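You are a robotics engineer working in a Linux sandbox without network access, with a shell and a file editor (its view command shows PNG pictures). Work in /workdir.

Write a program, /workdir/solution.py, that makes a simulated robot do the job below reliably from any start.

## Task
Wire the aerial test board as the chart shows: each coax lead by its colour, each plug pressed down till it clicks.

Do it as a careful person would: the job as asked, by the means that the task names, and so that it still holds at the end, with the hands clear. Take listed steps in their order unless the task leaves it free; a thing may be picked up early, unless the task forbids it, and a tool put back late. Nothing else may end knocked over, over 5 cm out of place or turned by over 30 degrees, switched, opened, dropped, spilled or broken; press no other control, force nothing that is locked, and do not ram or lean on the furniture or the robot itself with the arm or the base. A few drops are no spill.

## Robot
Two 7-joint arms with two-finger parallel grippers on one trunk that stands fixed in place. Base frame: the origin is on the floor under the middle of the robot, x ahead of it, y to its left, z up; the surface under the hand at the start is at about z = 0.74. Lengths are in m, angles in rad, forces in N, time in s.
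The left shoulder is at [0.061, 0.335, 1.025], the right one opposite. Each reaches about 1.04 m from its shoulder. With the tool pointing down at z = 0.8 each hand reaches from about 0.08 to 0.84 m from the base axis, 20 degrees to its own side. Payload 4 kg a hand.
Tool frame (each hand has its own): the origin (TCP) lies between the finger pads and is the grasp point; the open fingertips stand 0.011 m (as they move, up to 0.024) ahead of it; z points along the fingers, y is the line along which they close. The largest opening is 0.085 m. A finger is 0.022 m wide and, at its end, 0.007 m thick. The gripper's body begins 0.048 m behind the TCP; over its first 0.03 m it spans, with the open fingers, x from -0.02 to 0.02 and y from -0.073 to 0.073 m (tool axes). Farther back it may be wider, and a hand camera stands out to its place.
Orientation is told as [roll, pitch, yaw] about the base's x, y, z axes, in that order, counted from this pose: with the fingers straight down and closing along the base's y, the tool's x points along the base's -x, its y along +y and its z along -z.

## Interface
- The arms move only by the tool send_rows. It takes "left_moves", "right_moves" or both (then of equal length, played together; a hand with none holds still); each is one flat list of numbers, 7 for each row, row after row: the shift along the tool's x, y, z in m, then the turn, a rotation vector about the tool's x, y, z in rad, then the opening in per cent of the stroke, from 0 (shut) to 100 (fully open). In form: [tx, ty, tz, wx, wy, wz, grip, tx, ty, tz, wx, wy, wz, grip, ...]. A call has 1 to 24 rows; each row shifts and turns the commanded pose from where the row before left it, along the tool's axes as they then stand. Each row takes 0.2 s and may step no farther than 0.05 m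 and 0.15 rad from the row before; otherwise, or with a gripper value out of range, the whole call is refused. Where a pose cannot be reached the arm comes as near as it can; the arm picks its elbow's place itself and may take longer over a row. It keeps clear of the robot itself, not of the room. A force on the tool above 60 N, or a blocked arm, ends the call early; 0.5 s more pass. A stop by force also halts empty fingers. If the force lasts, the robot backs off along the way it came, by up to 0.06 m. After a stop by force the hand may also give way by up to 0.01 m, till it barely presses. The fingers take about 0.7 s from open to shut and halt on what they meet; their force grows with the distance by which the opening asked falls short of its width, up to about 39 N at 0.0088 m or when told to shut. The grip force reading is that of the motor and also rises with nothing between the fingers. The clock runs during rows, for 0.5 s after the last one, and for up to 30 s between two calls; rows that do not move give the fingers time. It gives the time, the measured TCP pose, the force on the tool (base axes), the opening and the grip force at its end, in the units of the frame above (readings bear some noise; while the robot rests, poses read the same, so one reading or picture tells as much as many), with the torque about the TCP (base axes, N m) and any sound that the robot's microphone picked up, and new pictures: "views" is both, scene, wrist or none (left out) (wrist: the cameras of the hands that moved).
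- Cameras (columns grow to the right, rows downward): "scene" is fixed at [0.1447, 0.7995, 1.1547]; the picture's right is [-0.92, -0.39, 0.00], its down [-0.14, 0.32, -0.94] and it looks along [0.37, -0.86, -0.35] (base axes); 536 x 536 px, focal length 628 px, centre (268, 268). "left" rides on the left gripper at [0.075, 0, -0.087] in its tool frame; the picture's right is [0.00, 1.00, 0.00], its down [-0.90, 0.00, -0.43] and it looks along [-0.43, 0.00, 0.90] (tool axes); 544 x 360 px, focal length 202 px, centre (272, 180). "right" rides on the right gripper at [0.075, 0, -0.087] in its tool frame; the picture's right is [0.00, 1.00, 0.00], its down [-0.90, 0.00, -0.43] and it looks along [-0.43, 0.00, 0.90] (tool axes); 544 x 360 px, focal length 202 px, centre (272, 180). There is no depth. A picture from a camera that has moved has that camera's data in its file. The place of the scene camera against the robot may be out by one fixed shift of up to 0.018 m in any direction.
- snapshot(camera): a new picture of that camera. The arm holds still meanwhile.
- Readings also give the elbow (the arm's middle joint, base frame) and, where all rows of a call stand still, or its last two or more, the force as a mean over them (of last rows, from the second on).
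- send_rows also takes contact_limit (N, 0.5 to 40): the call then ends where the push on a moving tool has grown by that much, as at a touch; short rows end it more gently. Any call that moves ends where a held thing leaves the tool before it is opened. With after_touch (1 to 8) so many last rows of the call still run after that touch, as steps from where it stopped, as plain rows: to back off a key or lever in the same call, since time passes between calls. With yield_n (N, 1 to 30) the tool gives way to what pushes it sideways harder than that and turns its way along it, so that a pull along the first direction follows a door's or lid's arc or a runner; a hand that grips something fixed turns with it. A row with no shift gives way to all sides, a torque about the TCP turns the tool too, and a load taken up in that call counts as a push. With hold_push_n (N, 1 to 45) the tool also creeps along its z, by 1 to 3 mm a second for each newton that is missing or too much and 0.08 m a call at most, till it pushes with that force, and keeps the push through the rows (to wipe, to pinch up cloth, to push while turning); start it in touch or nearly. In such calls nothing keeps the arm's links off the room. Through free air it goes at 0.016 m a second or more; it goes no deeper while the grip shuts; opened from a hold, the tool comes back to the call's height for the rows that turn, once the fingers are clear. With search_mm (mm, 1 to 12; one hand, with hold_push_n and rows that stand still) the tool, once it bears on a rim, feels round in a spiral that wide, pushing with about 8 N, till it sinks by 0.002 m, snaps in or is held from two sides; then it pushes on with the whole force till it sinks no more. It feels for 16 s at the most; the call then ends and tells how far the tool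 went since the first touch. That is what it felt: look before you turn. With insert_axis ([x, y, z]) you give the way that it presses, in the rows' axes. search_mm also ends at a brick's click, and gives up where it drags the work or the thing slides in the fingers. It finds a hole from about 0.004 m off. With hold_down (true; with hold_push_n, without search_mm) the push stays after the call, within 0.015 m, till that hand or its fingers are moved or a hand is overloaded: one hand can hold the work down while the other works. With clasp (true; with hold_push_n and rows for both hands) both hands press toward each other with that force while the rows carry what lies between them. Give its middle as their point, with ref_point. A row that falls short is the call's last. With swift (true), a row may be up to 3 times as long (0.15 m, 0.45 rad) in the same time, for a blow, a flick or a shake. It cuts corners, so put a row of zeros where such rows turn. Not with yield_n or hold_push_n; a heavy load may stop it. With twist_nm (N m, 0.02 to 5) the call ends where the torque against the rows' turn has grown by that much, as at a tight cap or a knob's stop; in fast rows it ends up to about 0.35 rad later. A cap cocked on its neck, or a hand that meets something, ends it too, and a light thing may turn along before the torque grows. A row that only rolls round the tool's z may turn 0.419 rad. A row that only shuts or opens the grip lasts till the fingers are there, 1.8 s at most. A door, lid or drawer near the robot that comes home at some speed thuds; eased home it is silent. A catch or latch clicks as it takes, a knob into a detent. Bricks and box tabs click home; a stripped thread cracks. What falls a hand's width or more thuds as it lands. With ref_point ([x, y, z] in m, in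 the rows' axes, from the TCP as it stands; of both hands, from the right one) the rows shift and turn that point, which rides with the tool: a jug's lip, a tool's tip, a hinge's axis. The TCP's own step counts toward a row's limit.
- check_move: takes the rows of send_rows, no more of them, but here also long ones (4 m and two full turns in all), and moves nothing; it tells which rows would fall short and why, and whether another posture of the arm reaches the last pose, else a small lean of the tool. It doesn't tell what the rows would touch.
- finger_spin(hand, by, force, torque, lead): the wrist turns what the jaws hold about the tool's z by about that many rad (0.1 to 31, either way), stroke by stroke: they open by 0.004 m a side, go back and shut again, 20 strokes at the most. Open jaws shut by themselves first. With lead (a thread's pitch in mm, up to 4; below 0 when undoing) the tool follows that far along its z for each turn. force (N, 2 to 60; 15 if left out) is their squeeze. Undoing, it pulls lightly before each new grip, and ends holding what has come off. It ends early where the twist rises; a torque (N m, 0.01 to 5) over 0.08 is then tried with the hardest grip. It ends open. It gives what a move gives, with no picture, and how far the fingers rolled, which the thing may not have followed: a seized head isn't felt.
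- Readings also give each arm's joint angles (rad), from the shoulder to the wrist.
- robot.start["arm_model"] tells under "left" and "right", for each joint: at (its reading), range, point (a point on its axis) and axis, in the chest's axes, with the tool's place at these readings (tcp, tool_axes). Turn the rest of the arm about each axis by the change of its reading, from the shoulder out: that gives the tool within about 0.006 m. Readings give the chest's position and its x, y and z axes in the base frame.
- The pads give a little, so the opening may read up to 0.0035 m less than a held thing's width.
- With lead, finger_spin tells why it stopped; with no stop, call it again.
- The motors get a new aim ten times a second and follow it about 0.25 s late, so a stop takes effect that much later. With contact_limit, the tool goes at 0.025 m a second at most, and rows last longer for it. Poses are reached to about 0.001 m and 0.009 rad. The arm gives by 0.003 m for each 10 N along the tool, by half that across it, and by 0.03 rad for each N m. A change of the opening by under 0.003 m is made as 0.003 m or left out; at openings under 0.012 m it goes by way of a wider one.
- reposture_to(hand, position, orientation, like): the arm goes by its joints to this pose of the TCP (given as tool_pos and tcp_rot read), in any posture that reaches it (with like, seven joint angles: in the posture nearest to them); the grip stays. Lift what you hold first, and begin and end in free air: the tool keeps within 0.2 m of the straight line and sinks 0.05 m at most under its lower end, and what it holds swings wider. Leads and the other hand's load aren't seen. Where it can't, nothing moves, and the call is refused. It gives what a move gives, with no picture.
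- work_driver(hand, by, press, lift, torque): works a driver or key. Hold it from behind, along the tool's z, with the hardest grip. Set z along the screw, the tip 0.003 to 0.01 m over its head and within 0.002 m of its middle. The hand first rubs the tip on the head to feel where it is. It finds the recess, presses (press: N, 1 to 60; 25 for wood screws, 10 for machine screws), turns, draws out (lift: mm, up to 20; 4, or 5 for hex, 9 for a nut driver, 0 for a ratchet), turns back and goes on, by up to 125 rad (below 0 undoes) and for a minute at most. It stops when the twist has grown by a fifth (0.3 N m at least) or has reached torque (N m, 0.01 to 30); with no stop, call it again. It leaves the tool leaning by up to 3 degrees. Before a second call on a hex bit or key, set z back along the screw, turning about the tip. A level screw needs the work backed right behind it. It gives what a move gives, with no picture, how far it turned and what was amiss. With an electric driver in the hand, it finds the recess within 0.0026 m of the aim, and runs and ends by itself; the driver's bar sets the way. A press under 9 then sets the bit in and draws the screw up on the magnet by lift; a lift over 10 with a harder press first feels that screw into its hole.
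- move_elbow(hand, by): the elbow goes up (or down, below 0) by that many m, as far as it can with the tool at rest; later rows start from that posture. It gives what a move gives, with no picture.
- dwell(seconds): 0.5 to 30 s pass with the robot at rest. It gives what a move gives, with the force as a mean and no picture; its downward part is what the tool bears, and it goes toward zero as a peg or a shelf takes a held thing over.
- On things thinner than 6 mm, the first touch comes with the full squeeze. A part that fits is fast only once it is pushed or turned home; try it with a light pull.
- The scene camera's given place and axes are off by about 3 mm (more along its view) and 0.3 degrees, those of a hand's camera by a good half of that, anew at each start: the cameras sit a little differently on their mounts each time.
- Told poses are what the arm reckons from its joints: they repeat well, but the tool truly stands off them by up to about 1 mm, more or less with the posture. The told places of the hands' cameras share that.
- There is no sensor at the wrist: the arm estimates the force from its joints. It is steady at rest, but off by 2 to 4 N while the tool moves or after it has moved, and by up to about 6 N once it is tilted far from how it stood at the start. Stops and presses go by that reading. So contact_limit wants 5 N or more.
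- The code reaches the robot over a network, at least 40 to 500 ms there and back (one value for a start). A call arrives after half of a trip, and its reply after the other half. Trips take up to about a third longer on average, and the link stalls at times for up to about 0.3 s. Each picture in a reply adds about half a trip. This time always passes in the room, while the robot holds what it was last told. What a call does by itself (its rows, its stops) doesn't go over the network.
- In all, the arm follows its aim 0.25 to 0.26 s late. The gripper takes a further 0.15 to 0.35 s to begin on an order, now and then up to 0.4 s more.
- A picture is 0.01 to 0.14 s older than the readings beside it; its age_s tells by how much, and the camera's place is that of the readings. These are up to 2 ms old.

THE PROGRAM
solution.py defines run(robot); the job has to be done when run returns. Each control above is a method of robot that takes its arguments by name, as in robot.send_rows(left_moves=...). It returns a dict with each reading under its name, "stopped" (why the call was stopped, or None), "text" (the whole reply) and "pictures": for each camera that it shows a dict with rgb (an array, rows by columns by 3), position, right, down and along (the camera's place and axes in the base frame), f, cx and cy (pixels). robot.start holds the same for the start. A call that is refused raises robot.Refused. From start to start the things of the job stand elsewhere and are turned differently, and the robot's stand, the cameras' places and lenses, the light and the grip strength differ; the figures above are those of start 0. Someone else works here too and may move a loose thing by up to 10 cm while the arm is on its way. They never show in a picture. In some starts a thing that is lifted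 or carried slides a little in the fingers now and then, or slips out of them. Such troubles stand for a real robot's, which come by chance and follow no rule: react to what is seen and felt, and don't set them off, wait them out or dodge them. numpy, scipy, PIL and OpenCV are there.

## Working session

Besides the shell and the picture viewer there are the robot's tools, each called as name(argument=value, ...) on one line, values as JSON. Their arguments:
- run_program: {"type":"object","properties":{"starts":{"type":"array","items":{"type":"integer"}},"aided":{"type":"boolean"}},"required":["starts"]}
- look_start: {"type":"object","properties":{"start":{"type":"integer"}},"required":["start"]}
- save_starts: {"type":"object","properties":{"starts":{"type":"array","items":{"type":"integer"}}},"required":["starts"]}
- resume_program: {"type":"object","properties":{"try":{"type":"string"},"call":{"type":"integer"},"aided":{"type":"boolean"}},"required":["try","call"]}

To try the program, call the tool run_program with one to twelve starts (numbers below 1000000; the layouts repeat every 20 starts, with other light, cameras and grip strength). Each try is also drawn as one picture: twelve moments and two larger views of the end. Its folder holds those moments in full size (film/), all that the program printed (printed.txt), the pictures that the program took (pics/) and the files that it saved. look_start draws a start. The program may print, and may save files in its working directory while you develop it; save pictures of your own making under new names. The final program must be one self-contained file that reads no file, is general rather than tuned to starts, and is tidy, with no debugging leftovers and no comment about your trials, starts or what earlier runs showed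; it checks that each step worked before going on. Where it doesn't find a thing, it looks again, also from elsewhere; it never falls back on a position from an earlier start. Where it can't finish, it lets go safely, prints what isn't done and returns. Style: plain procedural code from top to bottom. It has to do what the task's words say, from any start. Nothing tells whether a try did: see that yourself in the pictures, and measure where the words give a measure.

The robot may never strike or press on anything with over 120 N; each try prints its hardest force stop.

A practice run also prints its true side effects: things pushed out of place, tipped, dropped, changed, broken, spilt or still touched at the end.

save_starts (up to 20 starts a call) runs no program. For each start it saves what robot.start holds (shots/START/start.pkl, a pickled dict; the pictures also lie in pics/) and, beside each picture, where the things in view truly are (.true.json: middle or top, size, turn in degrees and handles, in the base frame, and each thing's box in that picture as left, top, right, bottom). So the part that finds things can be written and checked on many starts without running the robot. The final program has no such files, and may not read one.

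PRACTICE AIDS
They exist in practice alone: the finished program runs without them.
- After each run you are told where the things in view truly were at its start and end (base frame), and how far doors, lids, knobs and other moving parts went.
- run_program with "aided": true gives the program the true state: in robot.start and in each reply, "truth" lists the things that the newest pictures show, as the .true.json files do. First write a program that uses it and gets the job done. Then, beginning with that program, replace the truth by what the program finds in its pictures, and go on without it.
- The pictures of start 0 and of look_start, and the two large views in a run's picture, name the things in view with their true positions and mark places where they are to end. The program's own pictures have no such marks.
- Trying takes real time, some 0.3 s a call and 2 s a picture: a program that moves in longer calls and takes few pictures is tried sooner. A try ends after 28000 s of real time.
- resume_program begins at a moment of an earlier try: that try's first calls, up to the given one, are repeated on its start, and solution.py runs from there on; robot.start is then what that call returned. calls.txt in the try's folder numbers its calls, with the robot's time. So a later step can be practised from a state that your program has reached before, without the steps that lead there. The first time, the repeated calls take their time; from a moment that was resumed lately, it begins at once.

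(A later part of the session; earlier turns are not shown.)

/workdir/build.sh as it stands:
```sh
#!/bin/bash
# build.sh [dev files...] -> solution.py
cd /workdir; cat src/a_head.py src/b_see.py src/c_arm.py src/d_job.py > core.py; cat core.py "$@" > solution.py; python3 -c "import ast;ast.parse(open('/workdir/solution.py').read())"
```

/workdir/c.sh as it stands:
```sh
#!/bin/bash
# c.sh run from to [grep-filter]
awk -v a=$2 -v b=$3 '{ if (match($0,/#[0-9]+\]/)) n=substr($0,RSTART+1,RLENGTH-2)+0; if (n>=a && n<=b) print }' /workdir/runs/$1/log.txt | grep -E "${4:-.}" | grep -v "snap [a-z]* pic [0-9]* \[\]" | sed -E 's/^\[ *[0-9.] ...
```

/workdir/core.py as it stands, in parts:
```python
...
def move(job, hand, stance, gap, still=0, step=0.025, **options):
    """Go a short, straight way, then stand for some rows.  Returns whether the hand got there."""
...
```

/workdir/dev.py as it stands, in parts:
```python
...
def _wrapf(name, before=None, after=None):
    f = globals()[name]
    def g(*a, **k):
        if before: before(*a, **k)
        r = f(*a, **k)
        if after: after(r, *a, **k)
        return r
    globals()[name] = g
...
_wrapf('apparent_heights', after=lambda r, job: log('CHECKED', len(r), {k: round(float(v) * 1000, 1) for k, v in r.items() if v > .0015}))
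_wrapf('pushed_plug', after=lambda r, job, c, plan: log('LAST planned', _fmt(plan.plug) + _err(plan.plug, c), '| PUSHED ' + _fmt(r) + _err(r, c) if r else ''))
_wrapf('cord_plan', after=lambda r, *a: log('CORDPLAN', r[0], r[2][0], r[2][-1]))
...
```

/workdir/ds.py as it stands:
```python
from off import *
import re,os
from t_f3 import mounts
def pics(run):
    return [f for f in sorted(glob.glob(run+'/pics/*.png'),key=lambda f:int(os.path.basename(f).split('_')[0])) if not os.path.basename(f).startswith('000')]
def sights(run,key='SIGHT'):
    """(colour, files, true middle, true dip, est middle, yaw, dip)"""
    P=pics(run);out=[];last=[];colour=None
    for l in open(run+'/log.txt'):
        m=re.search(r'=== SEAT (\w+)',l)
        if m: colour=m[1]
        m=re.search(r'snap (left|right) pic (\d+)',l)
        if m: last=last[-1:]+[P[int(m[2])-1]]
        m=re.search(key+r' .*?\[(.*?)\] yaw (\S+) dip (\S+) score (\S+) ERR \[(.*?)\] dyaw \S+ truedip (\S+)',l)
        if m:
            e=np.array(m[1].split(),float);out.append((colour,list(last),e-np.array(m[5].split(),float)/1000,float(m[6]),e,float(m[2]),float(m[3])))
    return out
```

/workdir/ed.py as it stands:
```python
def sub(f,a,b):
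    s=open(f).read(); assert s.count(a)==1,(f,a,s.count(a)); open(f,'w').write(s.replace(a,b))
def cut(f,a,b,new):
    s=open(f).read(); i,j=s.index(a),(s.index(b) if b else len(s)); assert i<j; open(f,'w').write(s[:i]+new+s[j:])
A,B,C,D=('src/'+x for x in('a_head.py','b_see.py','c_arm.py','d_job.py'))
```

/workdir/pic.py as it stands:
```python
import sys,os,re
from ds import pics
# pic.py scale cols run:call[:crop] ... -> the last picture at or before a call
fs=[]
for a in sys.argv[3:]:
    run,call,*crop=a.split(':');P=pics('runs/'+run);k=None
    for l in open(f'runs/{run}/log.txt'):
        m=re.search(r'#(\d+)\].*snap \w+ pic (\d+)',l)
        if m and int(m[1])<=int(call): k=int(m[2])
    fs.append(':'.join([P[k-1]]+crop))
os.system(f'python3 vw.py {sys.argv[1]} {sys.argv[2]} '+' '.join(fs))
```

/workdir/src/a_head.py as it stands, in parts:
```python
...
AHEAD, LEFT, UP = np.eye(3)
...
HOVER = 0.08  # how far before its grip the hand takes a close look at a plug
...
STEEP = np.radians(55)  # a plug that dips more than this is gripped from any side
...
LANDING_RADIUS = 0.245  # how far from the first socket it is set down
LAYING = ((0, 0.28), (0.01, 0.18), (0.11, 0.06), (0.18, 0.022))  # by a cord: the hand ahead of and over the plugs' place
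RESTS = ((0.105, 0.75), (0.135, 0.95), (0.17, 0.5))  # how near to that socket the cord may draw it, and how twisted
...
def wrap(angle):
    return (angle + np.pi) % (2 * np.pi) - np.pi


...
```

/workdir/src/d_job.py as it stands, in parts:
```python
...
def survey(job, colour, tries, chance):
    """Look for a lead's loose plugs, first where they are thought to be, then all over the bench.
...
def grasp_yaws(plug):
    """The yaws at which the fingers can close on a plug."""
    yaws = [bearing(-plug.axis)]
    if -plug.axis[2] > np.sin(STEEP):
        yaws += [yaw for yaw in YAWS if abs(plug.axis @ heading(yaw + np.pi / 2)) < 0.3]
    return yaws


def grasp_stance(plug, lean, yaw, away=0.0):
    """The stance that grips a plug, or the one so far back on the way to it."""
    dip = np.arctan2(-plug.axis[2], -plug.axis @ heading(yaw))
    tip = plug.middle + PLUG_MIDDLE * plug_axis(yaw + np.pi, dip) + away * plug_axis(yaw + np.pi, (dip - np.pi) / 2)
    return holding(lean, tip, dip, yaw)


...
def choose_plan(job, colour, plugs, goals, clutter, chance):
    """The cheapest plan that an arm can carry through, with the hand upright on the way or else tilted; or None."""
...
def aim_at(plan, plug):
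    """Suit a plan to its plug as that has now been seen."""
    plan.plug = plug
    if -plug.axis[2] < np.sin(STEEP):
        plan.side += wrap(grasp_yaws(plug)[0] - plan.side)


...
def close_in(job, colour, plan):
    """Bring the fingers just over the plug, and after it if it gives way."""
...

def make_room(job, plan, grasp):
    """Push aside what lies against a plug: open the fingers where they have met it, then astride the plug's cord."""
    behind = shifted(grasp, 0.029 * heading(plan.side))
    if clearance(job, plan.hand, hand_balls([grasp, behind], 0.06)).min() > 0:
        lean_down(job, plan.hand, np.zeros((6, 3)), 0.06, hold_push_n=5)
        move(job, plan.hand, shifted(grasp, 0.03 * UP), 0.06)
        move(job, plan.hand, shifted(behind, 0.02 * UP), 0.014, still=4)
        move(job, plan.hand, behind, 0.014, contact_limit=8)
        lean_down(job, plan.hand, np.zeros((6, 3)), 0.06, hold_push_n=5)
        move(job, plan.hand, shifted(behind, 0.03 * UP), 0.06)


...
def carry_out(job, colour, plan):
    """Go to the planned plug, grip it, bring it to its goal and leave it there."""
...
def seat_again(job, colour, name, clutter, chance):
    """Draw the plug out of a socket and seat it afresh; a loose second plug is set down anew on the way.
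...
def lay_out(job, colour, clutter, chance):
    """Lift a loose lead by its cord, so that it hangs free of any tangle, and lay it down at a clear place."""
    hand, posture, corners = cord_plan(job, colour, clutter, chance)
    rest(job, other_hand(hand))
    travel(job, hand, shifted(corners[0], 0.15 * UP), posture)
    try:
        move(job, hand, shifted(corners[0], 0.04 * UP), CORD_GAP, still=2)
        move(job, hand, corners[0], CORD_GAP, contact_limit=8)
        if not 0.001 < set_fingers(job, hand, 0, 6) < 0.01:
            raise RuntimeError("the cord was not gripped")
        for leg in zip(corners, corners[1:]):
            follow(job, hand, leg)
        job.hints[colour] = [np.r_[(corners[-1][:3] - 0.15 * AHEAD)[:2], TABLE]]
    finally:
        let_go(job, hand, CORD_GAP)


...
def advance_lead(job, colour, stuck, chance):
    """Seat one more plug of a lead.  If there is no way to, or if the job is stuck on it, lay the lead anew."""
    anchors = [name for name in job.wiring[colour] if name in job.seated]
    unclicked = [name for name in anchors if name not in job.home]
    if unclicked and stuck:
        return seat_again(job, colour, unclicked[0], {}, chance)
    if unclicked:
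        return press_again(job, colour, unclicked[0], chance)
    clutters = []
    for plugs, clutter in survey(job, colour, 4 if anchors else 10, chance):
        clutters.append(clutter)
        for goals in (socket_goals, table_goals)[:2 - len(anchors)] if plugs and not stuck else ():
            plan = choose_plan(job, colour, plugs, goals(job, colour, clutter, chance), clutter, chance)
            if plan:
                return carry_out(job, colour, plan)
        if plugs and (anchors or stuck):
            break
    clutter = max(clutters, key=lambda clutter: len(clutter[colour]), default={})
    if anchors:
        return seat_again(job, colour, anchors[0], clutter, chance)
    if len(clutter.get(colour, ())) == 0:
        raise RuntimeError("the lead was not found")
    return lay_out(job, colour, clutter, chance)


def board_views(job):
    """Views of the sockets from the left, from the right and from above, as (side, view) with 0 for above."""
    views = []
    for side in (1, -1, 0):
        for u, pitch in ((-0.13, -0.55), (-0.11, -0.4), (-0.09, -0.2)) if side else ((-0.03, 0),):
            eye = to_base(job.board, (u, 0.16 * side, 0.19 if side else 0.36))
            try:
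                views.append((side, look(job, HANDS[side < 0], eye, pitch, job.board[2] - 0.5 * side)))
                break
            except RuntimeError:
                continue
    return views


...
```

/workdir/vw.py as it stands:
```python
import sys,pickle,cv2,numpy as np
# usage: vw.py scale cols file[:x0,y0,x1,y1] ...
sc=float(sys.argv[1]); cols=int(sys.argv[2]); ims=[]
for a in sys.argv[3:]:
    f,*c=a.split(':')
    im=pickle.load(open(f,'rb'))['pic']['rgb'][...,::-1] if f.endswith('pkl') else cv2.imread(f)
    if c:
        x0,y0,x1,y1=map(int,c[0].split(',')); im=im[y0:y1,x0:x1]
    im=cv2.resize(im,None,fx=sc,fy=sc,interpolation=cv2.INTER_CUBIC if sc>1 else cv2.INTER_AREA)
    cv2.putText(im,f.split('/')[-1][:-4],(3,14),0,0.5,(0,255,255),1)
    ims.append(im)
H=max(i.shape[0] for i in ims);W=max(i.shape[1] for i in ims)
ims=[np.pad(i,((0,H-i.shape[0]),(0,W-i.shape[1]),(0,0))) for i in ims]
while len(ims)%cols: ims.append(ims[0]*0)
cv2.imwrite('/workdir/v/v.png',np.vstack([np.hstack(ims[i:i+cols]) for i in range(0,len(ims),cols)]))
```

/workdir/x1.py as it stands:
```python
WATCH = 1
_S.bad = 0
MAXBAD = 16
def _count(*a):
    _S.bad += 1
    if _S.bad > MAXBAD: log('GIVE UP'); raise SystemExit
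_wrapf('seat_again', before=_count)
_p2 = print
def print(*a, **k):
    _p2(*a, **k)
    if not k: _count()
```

```bash
cd /workdir && python pp.py 056 | cut -c1-200; grep -E "CORDPLAN|FOUND p" runs/056*/log.txt | cut -c1-150; python pic.py 1 2 $(grep -E "FOUND p" runs/056*/log.txt | sed -E 's/.*#([0-9]+)\].*/056_start1071:\1/' | uniq | head -4)
```

```text
## 056_start1071
#343 pur - CORD
#365 pur CORD
#384 pur CORD
#403 pur R splOUT2 c11.3 45/-54>-15 land-78 nat-27 OK-8
#438 pur [r0.09 b+28 t-56 d14] R metB c4.1 38/46>105+ F OK-2
[ 700.1 #351] FOUND purple [ 0.3495 -0.2355  0.7537] yaw 169 dip 23 score 0.81 ERR [ 1.5  1.5 -0.3] dyaw 155 truedip 25
[ 700.1 #351] CORDPLAN right [ 0.4689 -0.2532  0.7645  0.      0.9218] [ 0.5104 -0.2254  0.7695  0.      1.1292]
[ 739.5 #370] FOUND purple [ 0.3856 -0.1901  0.7506] yaw 130 dip 14 score 0.90 ERR [-0.4 -0.1 -1.4] dyaw 115 truedip 18
[ 739.5 #370] FOUND purple [ 0.3876 -0.2771  0.7475] yaw 179 dip -0 score 0.88 ERR [ 0.6  0.9 -0.5] dyaw -0 truedip 0
[ 739.5 #370] CORDPLAN right [ 0.5098 -0.231   0.7645  0.      1.13  ] [ 0.5104 -0.2254  0.7695  0.      1.1847]
[ 778.2 #389] FOUND purple [ 0.3807 -0.1951  0.7511] yaw 135 dip 16 score 0.89 ERR [-0.3 -0.1 -0.9] dyaw 120 truedip 18
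[ 778.2 #389] FOUND purple [ 0.3925 -0.2683  0.7475] yaw 171 dip -0 score 0.87 ERR [ 0.5 -0.3 -0.5] dyaw -0 truedip 0
[ 778.2 #389] CORDPLAN right [ 0.5124 -0.2143  0.7645  0.      1.376 ] [ 0.5604 -0.2253  0.7695  0.      1.2698]
[ 815.3 #408] FOUND purple [ 0.4325 -0.1818  0.7509] yaw 126 dip 15 score 0.90 ERR [ 0.5  0.2 -1.1] dyaw 120 truedip 18
[ 815.3 #408] FOUND purple [ 0.4434 -0.2728  0.7475] yaw 161 dip -0 score 0.88 ERR [ 0.4  0.2 -0.5] dyaw -3 truedip 3
[ 883.0 #444] FOUND purple [ 0.4771 -0.1529  0.7506] yaw -134 dip 14 score 0.87 ERR [0.1 0.1 0.6] dyaw -16 truedip 11
```

View /workdir/v/v.png

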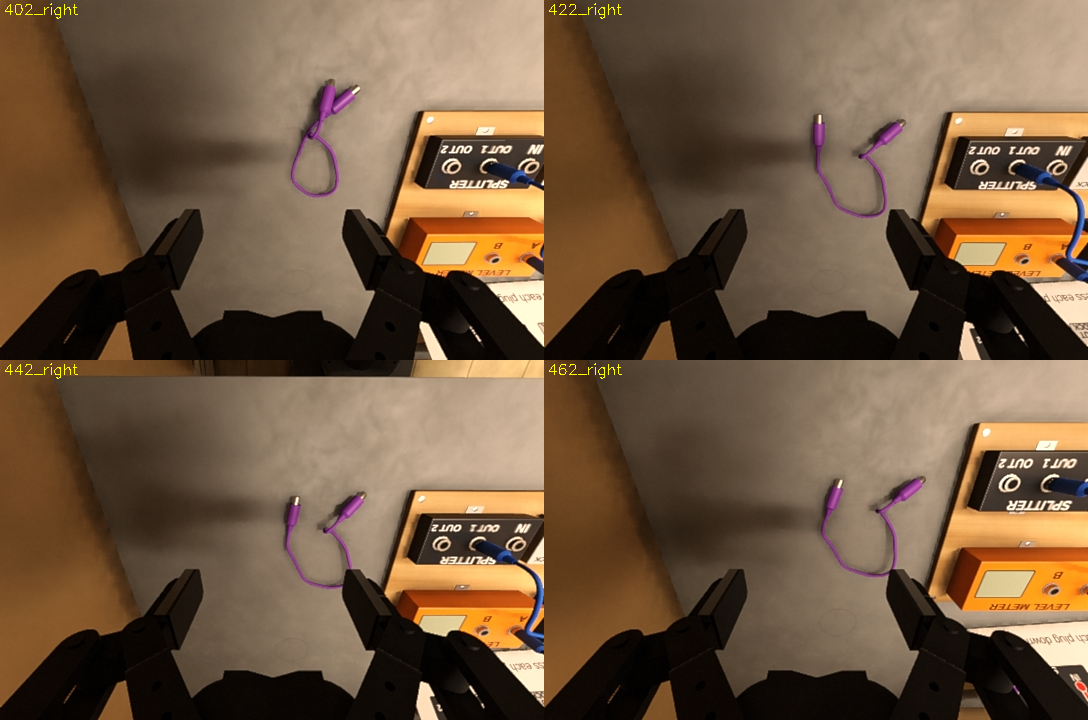

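```bash
cd /workdir && diff <(sed -n '/^def sight_plug/,/^def slide_in_hand/p;/^def carry_out/,/^def seat_again/p' src_043/d_job.py) <(sed -n '/^def aim_at/,/^def slide_in_hand/p;/^def carry_out/,/^def seat_again/p' src/d_job.py); diff <(sed -n '/^def fit_plug/,/^def over_board/p' src_043/b_see.py) <(sed -n '/^def fit_plug/,/^def over_board/p' src/b_see.py)
```

```text
0a1,7
> def aim_at(plan, plug):
>     """Suit a plan to its plug as that has now been seen."""
>     plan.plug = plug
>     if -plug.axis[2] < np.sin(STEEP):
>         plan.side += wrap(grasp_yaws(plug)[0] - plan.side)
> 
> 
15,17c22,47
<     plan.plug = plug
<     if -plug.axis[2] < np.sin(STEEP):
<         plan.side += wrap(grasp_yaws(plug)[0] - plan.side)
---
>     aim_at(plan, plug)
> 
> 
> def pushed_plug(job, colour, plan):
>     """A second plug as the hand's camera now shows it, if the hand has pushed it away by its cord; else None."""
>     view = snapshot(job, plan.hand)
>     for plug in find_plugs(job, [view], colour):
>         ends = plug.middle + np.outer([SHOULDER, -SHOULDER], plug.axis)
>         planned = plan.plug.middle + np.outer([SHOULDER, -SHOULDER], plan.plug.axis)
>         if 0.004 < np.linalg.norm(np.cross(unit(ends - view.eye), planned - view.eye), axis=1).max() < 0.08:
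>             return plug
>     return None
> 
> 
> def close_in(job, colour, plan):
>     """Bring the fingers just over the plug, and after it if it gives way."""
>     move(job, plan.hand, grasp_stance(plan.plug, plan.lean, plan.side, HOVER - 0.01), plan.gap, still=2)
>     for _ in range(4):
>         move(job, plan.hand, grasp_stance(plan.plug, plan.lean, plan.side, 0.02), plan.gap)
>         plug = plan.anchor in job.seated and plan.plug.middle[2] < TABLE + 0.03 and pushed_plug(job, colour, plan)
>         if not plug:
>             return
>         aim_at(plan, plug)
>         if np.isinf(stance_cost(job, plan.hand, grasp_stance(plug, plan.lean, plan.side), plan.gap)):
>             break
>     raise RuntimeError("the plug slid away from the fingers")
33c63
<     """From over the plug, grip it and lift it a little: off the table, or out of its socket."""
---
>     """From just over the plug, grip it and lift it a little: off the table, or out of its socket."""
35,36d64
<     move(job, hand, grasp_stance(plan.plug, plan.lean, plan.side, HOVER - 0.01), plan.gap, still=2)
<     move(job, hand, grasp_stance(plan.plug, plan.lean, plan.side, 0.02), plan.gap)
60a89
>         close_in(job, colour, plan)
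4c4,5
<     The plug has a middle, an axis that points to its tip, and a score: its overlap with the masks."""
---
>     The plug has a middle, an axis that points to its tip, and a score: its overlap with the masks.
>     In a single view, it is taken to touch the table."""
14c15
<         sunk = max(0, resting_height(x[4]) - x[2])
---
>         sunk = max(0 if len(views) > 1 else -1, resting_height(x[4]) - x[2])
23c24
<     x = min(fine, key=lambda fit: fit.cost).x
---
>     x = min(fine, key=lambda fit: (np.abs(fit.x[5:]).max() > MOST_SWELL, fit.cost)).x
25,26c26,27
<     ends = x[:3] + np.outer([0.02, 0, -0.02], plug_axis(*x[3:5]))
<     if min(sample(view.clear, view, ends).min() for view in views) == 0 or np.abs(x[5:]).max() > 1.5:
---
>     ends = x[:3] + np.outer([0.026, 0, -0.026], plug_axis(*x[3:5]))
>     if min(sample(view.clear, view, ends).min() for view in views) == 0 or np.abs(x[5:]).max() > MOST_SWELL:
```

```bash
cd /workdir && cat > e4.py <<'E'
from ed import *
cut(D,'def aim_at','def sight_plug','')
sub(D,'''    aim_at(plan, plug)


def pushed_plug''','''    plan.plug = plug
    if -plug.axis[2] < np.sin(STEEP):
        plan.side += wrap(grasp_yaws(plug)[0] - plan.side)


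def pushed_plug''')
cut(D,'def pushed_plug','def make_room','')
sub(D,'''    """From just over the plug, grip it and lift it a little: off the table, or out of its socket."""
    hand, grasp, source = plan.hand, grasp_stance(plan.plug, plan.lean, plan.side), plan.plug.socket
''','''    """From over the plug, grip it and lift it a little: off the table, or out of its socket."""
    hand, grasp, source = plan.hand, grasp_stance(plan.plug, plan.lean, plan.side), plan.plug.socket
    move(job, hand, grasp_stance(plan.plug, plan.lean, plan.side, HOVER - 0.01), plan.gap, still=2)
    move(job, hand, grasp_stance(plan.plug, plan.lean, plan.side, 0.02), plan.gap)
''')
sub(D,'''        close_in(job, colour, plan)
''','')
sub(D,'- 0.15 * AHEAD','- 0.13 * AHEAD')
sub(B,'''its overlap with the masks.
    In a single view, it is taken to touch the table."""''','''its overlap with the masks."""''')
sub(B,'max(0 if len(views) > 1 else -1, ','max(0, ')
s=open('dev.py').read();s='\n'.join(l for l in s.split('\n') if not l.startswith("_wrapf('pushed_plug'"));open('dev.py','w').write(s)
E
python e4.py && ./build.sh && W=230 ./c.sh 053_start152 396 420; grep -c "blocked" runs/0[345]*/log.txt | grep -v ":0"
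```

```text
#396 l [0.5025, 0.1495, 0.7704] [0 38. 18.] F [2.8, -1.6, 10.4] gap 0.0147 
#397 l [0.5013, 0.1496, 0.807] [0 38. 18.] F [2.4, -2.8, 0.1] gap 0.0147 
#398 repo l [0.4935, 0.1465, 1.0267] [ 0. 10. 18.] F [0.8, -0.3, -0.2] gap 0.0147 
#399 repo l [0.4894, 0.1542, 1.1097] [ 0. 0 10.] F [0.5, -0.9, -2.0] gap 0.0147 
#400 repo l [0.482, 0.2116, 1.1096] [ 0. 0. -50.] F [0.2, 0.4, -1.2] gap 0.0147 
#401 repo l [0.4749, 0.2694, 1.1098] [ 0. 0. -109.] F [0.5, -2.5, -1.6] gap 0.0147 
#402 repo l [0.4713, 0.2947, 1.0845] [ 0 0. -135.] F [1.3, -1.5, -1.5] gap 0.0147 
#403 repo l [0.4673, 0.2751, 0.9892] [ 0. 0. -135.] F [2.0, -1.2, -2.0] gap 0.0147 
#404 repo l [0.4472, 0.1787, 0.8896] [ 0. 0. -135.] F [1.3, -1.2, -1.7] gap 0.0147 
#405 repo l [0.5207, 0.092, 0.8711] [ 0 -45. -135.] F [2.5, -1.5, -0.3] gap 0.0147 
#406 repo l [0.5332, 0.0773, 0.8679] [ 0. -52. -135.] F [3.2, -1.9, -1.2] gap 0.0147 
#407 repo l [0.5336, 0.0782, 0.8363] [ 0. -52. -135.] F [2.0, -3.6, -1.0] gap 0.0147 
#408 shift green [0.5201 0.0645 0.8253] [0.002 0.8225]
#408 SLIDE 2.0
#408 INHAND off [-1.4 -0.4 3.9] dip 89 want 90
#408 OTHER [0.414 0.128 0.752] rel [ 0.0489 -0.12 -0.0843] yaw -244.0 dip 18
#409 l [0.5333, 0.0779, 0.8255] [ 0. -52. -135.] F [0.9, -3.0, 0.4] gap 0.0147 
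#410 l [0.5335, 0.0781, 0.8199] [ 0. -52. -135.] F [1.3, -1.8, 1.2] gap 0.0147 STOP
#410 FEEL_ {'hold_push_n': 9, 'search_mm': 3}
#411 l [0.5371, 0.0807, 0.8144] [ 1. -53. -136.] F [4.1, -2.4, 0.0] gap 0.0147 the left tool went since the first touch: [0.0035, 0.0024, -0.0055] | stopped in row 5 (left hand): it sank and bears again, or is held from two sides;
#412 repo l [0.5365, 0.0804, 0.8149] [ 0. -52. -135.] F [4.5, -1.5, 2.3] gap 0.0147 
#413 l [0.5366, 0.0804, 0.8092] [ 0. -53. -135.] F [2.5, -1.7, 2.6] gap 0.0147 heard: snap | STOP
#413 PRESSED off [3.1 2.6 0.2] 
#414 l [0.5368, 0.0803, 0.8084] [ 0. -52. -135.] F [2.4, -1.9, 0.5] gap 0.0237 
#415 l [0.5599, 0.1033, 0.8364] [ -1. -52. -135.] F [1.6, -7.2, -0.4] gap 0.0237 
#416 l [0.5572, 0.1111, 0.8652] [ -13. -58. -129.] F [0.7, -6.5, -3.0] gap 0.0237 stops so far: 1 | stopped in row 4 (left hand): the arm was blocked; the commanded pose is now the measured one
#417 l [0.5524, 0.1072, 0.8633] [ -15. -58. -130.] F [1.0, -7.7, -3.2] gap 0.0844 stops so far: 1
#417 === SEAT green real 572
#418 repo l [0.6516, 0.2079, 0.8569] [-21. -25. -85.] F [-0.9, -3.5, 0.3] gap 0.0849 heard: pop | stops so far: 1
#419 repo l [0.7134, 0.3889, 0.8824] [ -6. -10. -44.] F [1.8, -1.4, -1.4] gap 0.0849 stops so far: 1
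#420 repo l [0.6184, 0.3027, 0.9176] [ -5. -5. -24.] F [3.3, 0.2, -1.2] gap 0.0849 stops so far: 1
runs/053_start152/log.txt:1
```

```bash
cd /workdir && cat > e5.py <<'E'
from ed import *
cut(D,'''    clutters = []
    for plugs, clutter in survey''','def board_views','''    clutters, endings = [], (socket_goals,) if anchors else (socket_goals, table_goals)
    for plugs, clutter in survey(job, colour, 4 if anchors else 10, chance):
        clutters.append(clutter)
        for goals in endings if plugs and not stuck else ():
            plan = choose_plan(job, colour, plugs, goals(job, colour, clutter, chance), clutter, chance)
            if plan:
                return carry_out(job, colour, plan)
        if plugs and (anchors or stuck):
            break
    clutter = max(clutters, key=lambda clutter: len(clutter[colour]), default={colour: ()})
    if anchors:
        return seat_again(job, colour, anchors[0], clutter, chance)
    if len(clutter[colour]) == 0:
        raise RuntimeError("it was not found")
    return lay_out(job, colour, clutter, chance)


''')
E
python e5.py && ./build.sh && awk 'length>120{print FILENAME": "FNR}' src/*.py; python -m pyflakes core.py 2>/dev/null; sed -n '/^def advance_lead/,/^def board_views/p' src/d_job.py; ./build.sh dev.py x1.py
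```

```text
src/a_head.py: 81
def advance_lead(job, colour, stuck, chance):
    """Seat one more plug of a lead.  If there is no way to, or if the job is stuck on it, lay the lead anew."""
    anchors = [name for name in job.wiring[colour] if name in job.seated]
    unclicked = [name for name in anchors if name not in job.home]
    if unclicked and stuck:
        return seat_again(job, colour, unclicked[0], {}, chance)
    if unclicked:
        return press_again(job, colour, unclicked[0], chance)
    clutters, endings = [], (socket_goals,) if anchors else (socket_goals, table_goals)
    for plugs, clutter in survey(job, colour, 4 if anchors else 10, chance):
        clutters.append(clutter)
        for goals in endings if plugs and not stuck else ():
            plan = choose_plan(job, colour, plugs, goals(job, colour, clutter, chance), clutter, chance)
            if plan:
                return carry_out(job, colour, plan)
        if plugs and (anchors or stuck):
            break
    clutter = max(clutters, key=lambda clutter: len(clutter[colour]), default={colour: ()})
    if anchors:
        return seat_again(job, colour, anchors[0], clutter, chance)
    if len(clutter[colour]) == 0:
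        raise RuntimeError("it was not found")
    return lay_out(job, colour, clutter, chance)


def board_views(job):
```

```bash
cd /workdir && cat > e6.py <<'E'
from ed import *
sub(D,'''    clutters, endings = [], (socket_goals,) if anchors else (socket_goals, table_goals)
''','''    clutters = [{colour: np.zeros((0, 3))}]
    endings = (socket_goals,) if anchors else (socket_goals, table_goals)
''')
sub(D,', default={colour: ()})',')')
sub(A,"# by a cord: the hand ahead of and over the plugs' place","# a hand with a cord: ahead of and over the place")
E
python e6.py && awk 'length>120{print FILENAME": "FNR}' src/*.py; ./build.sh dev.py x1.py
```

```text
(no output)
```

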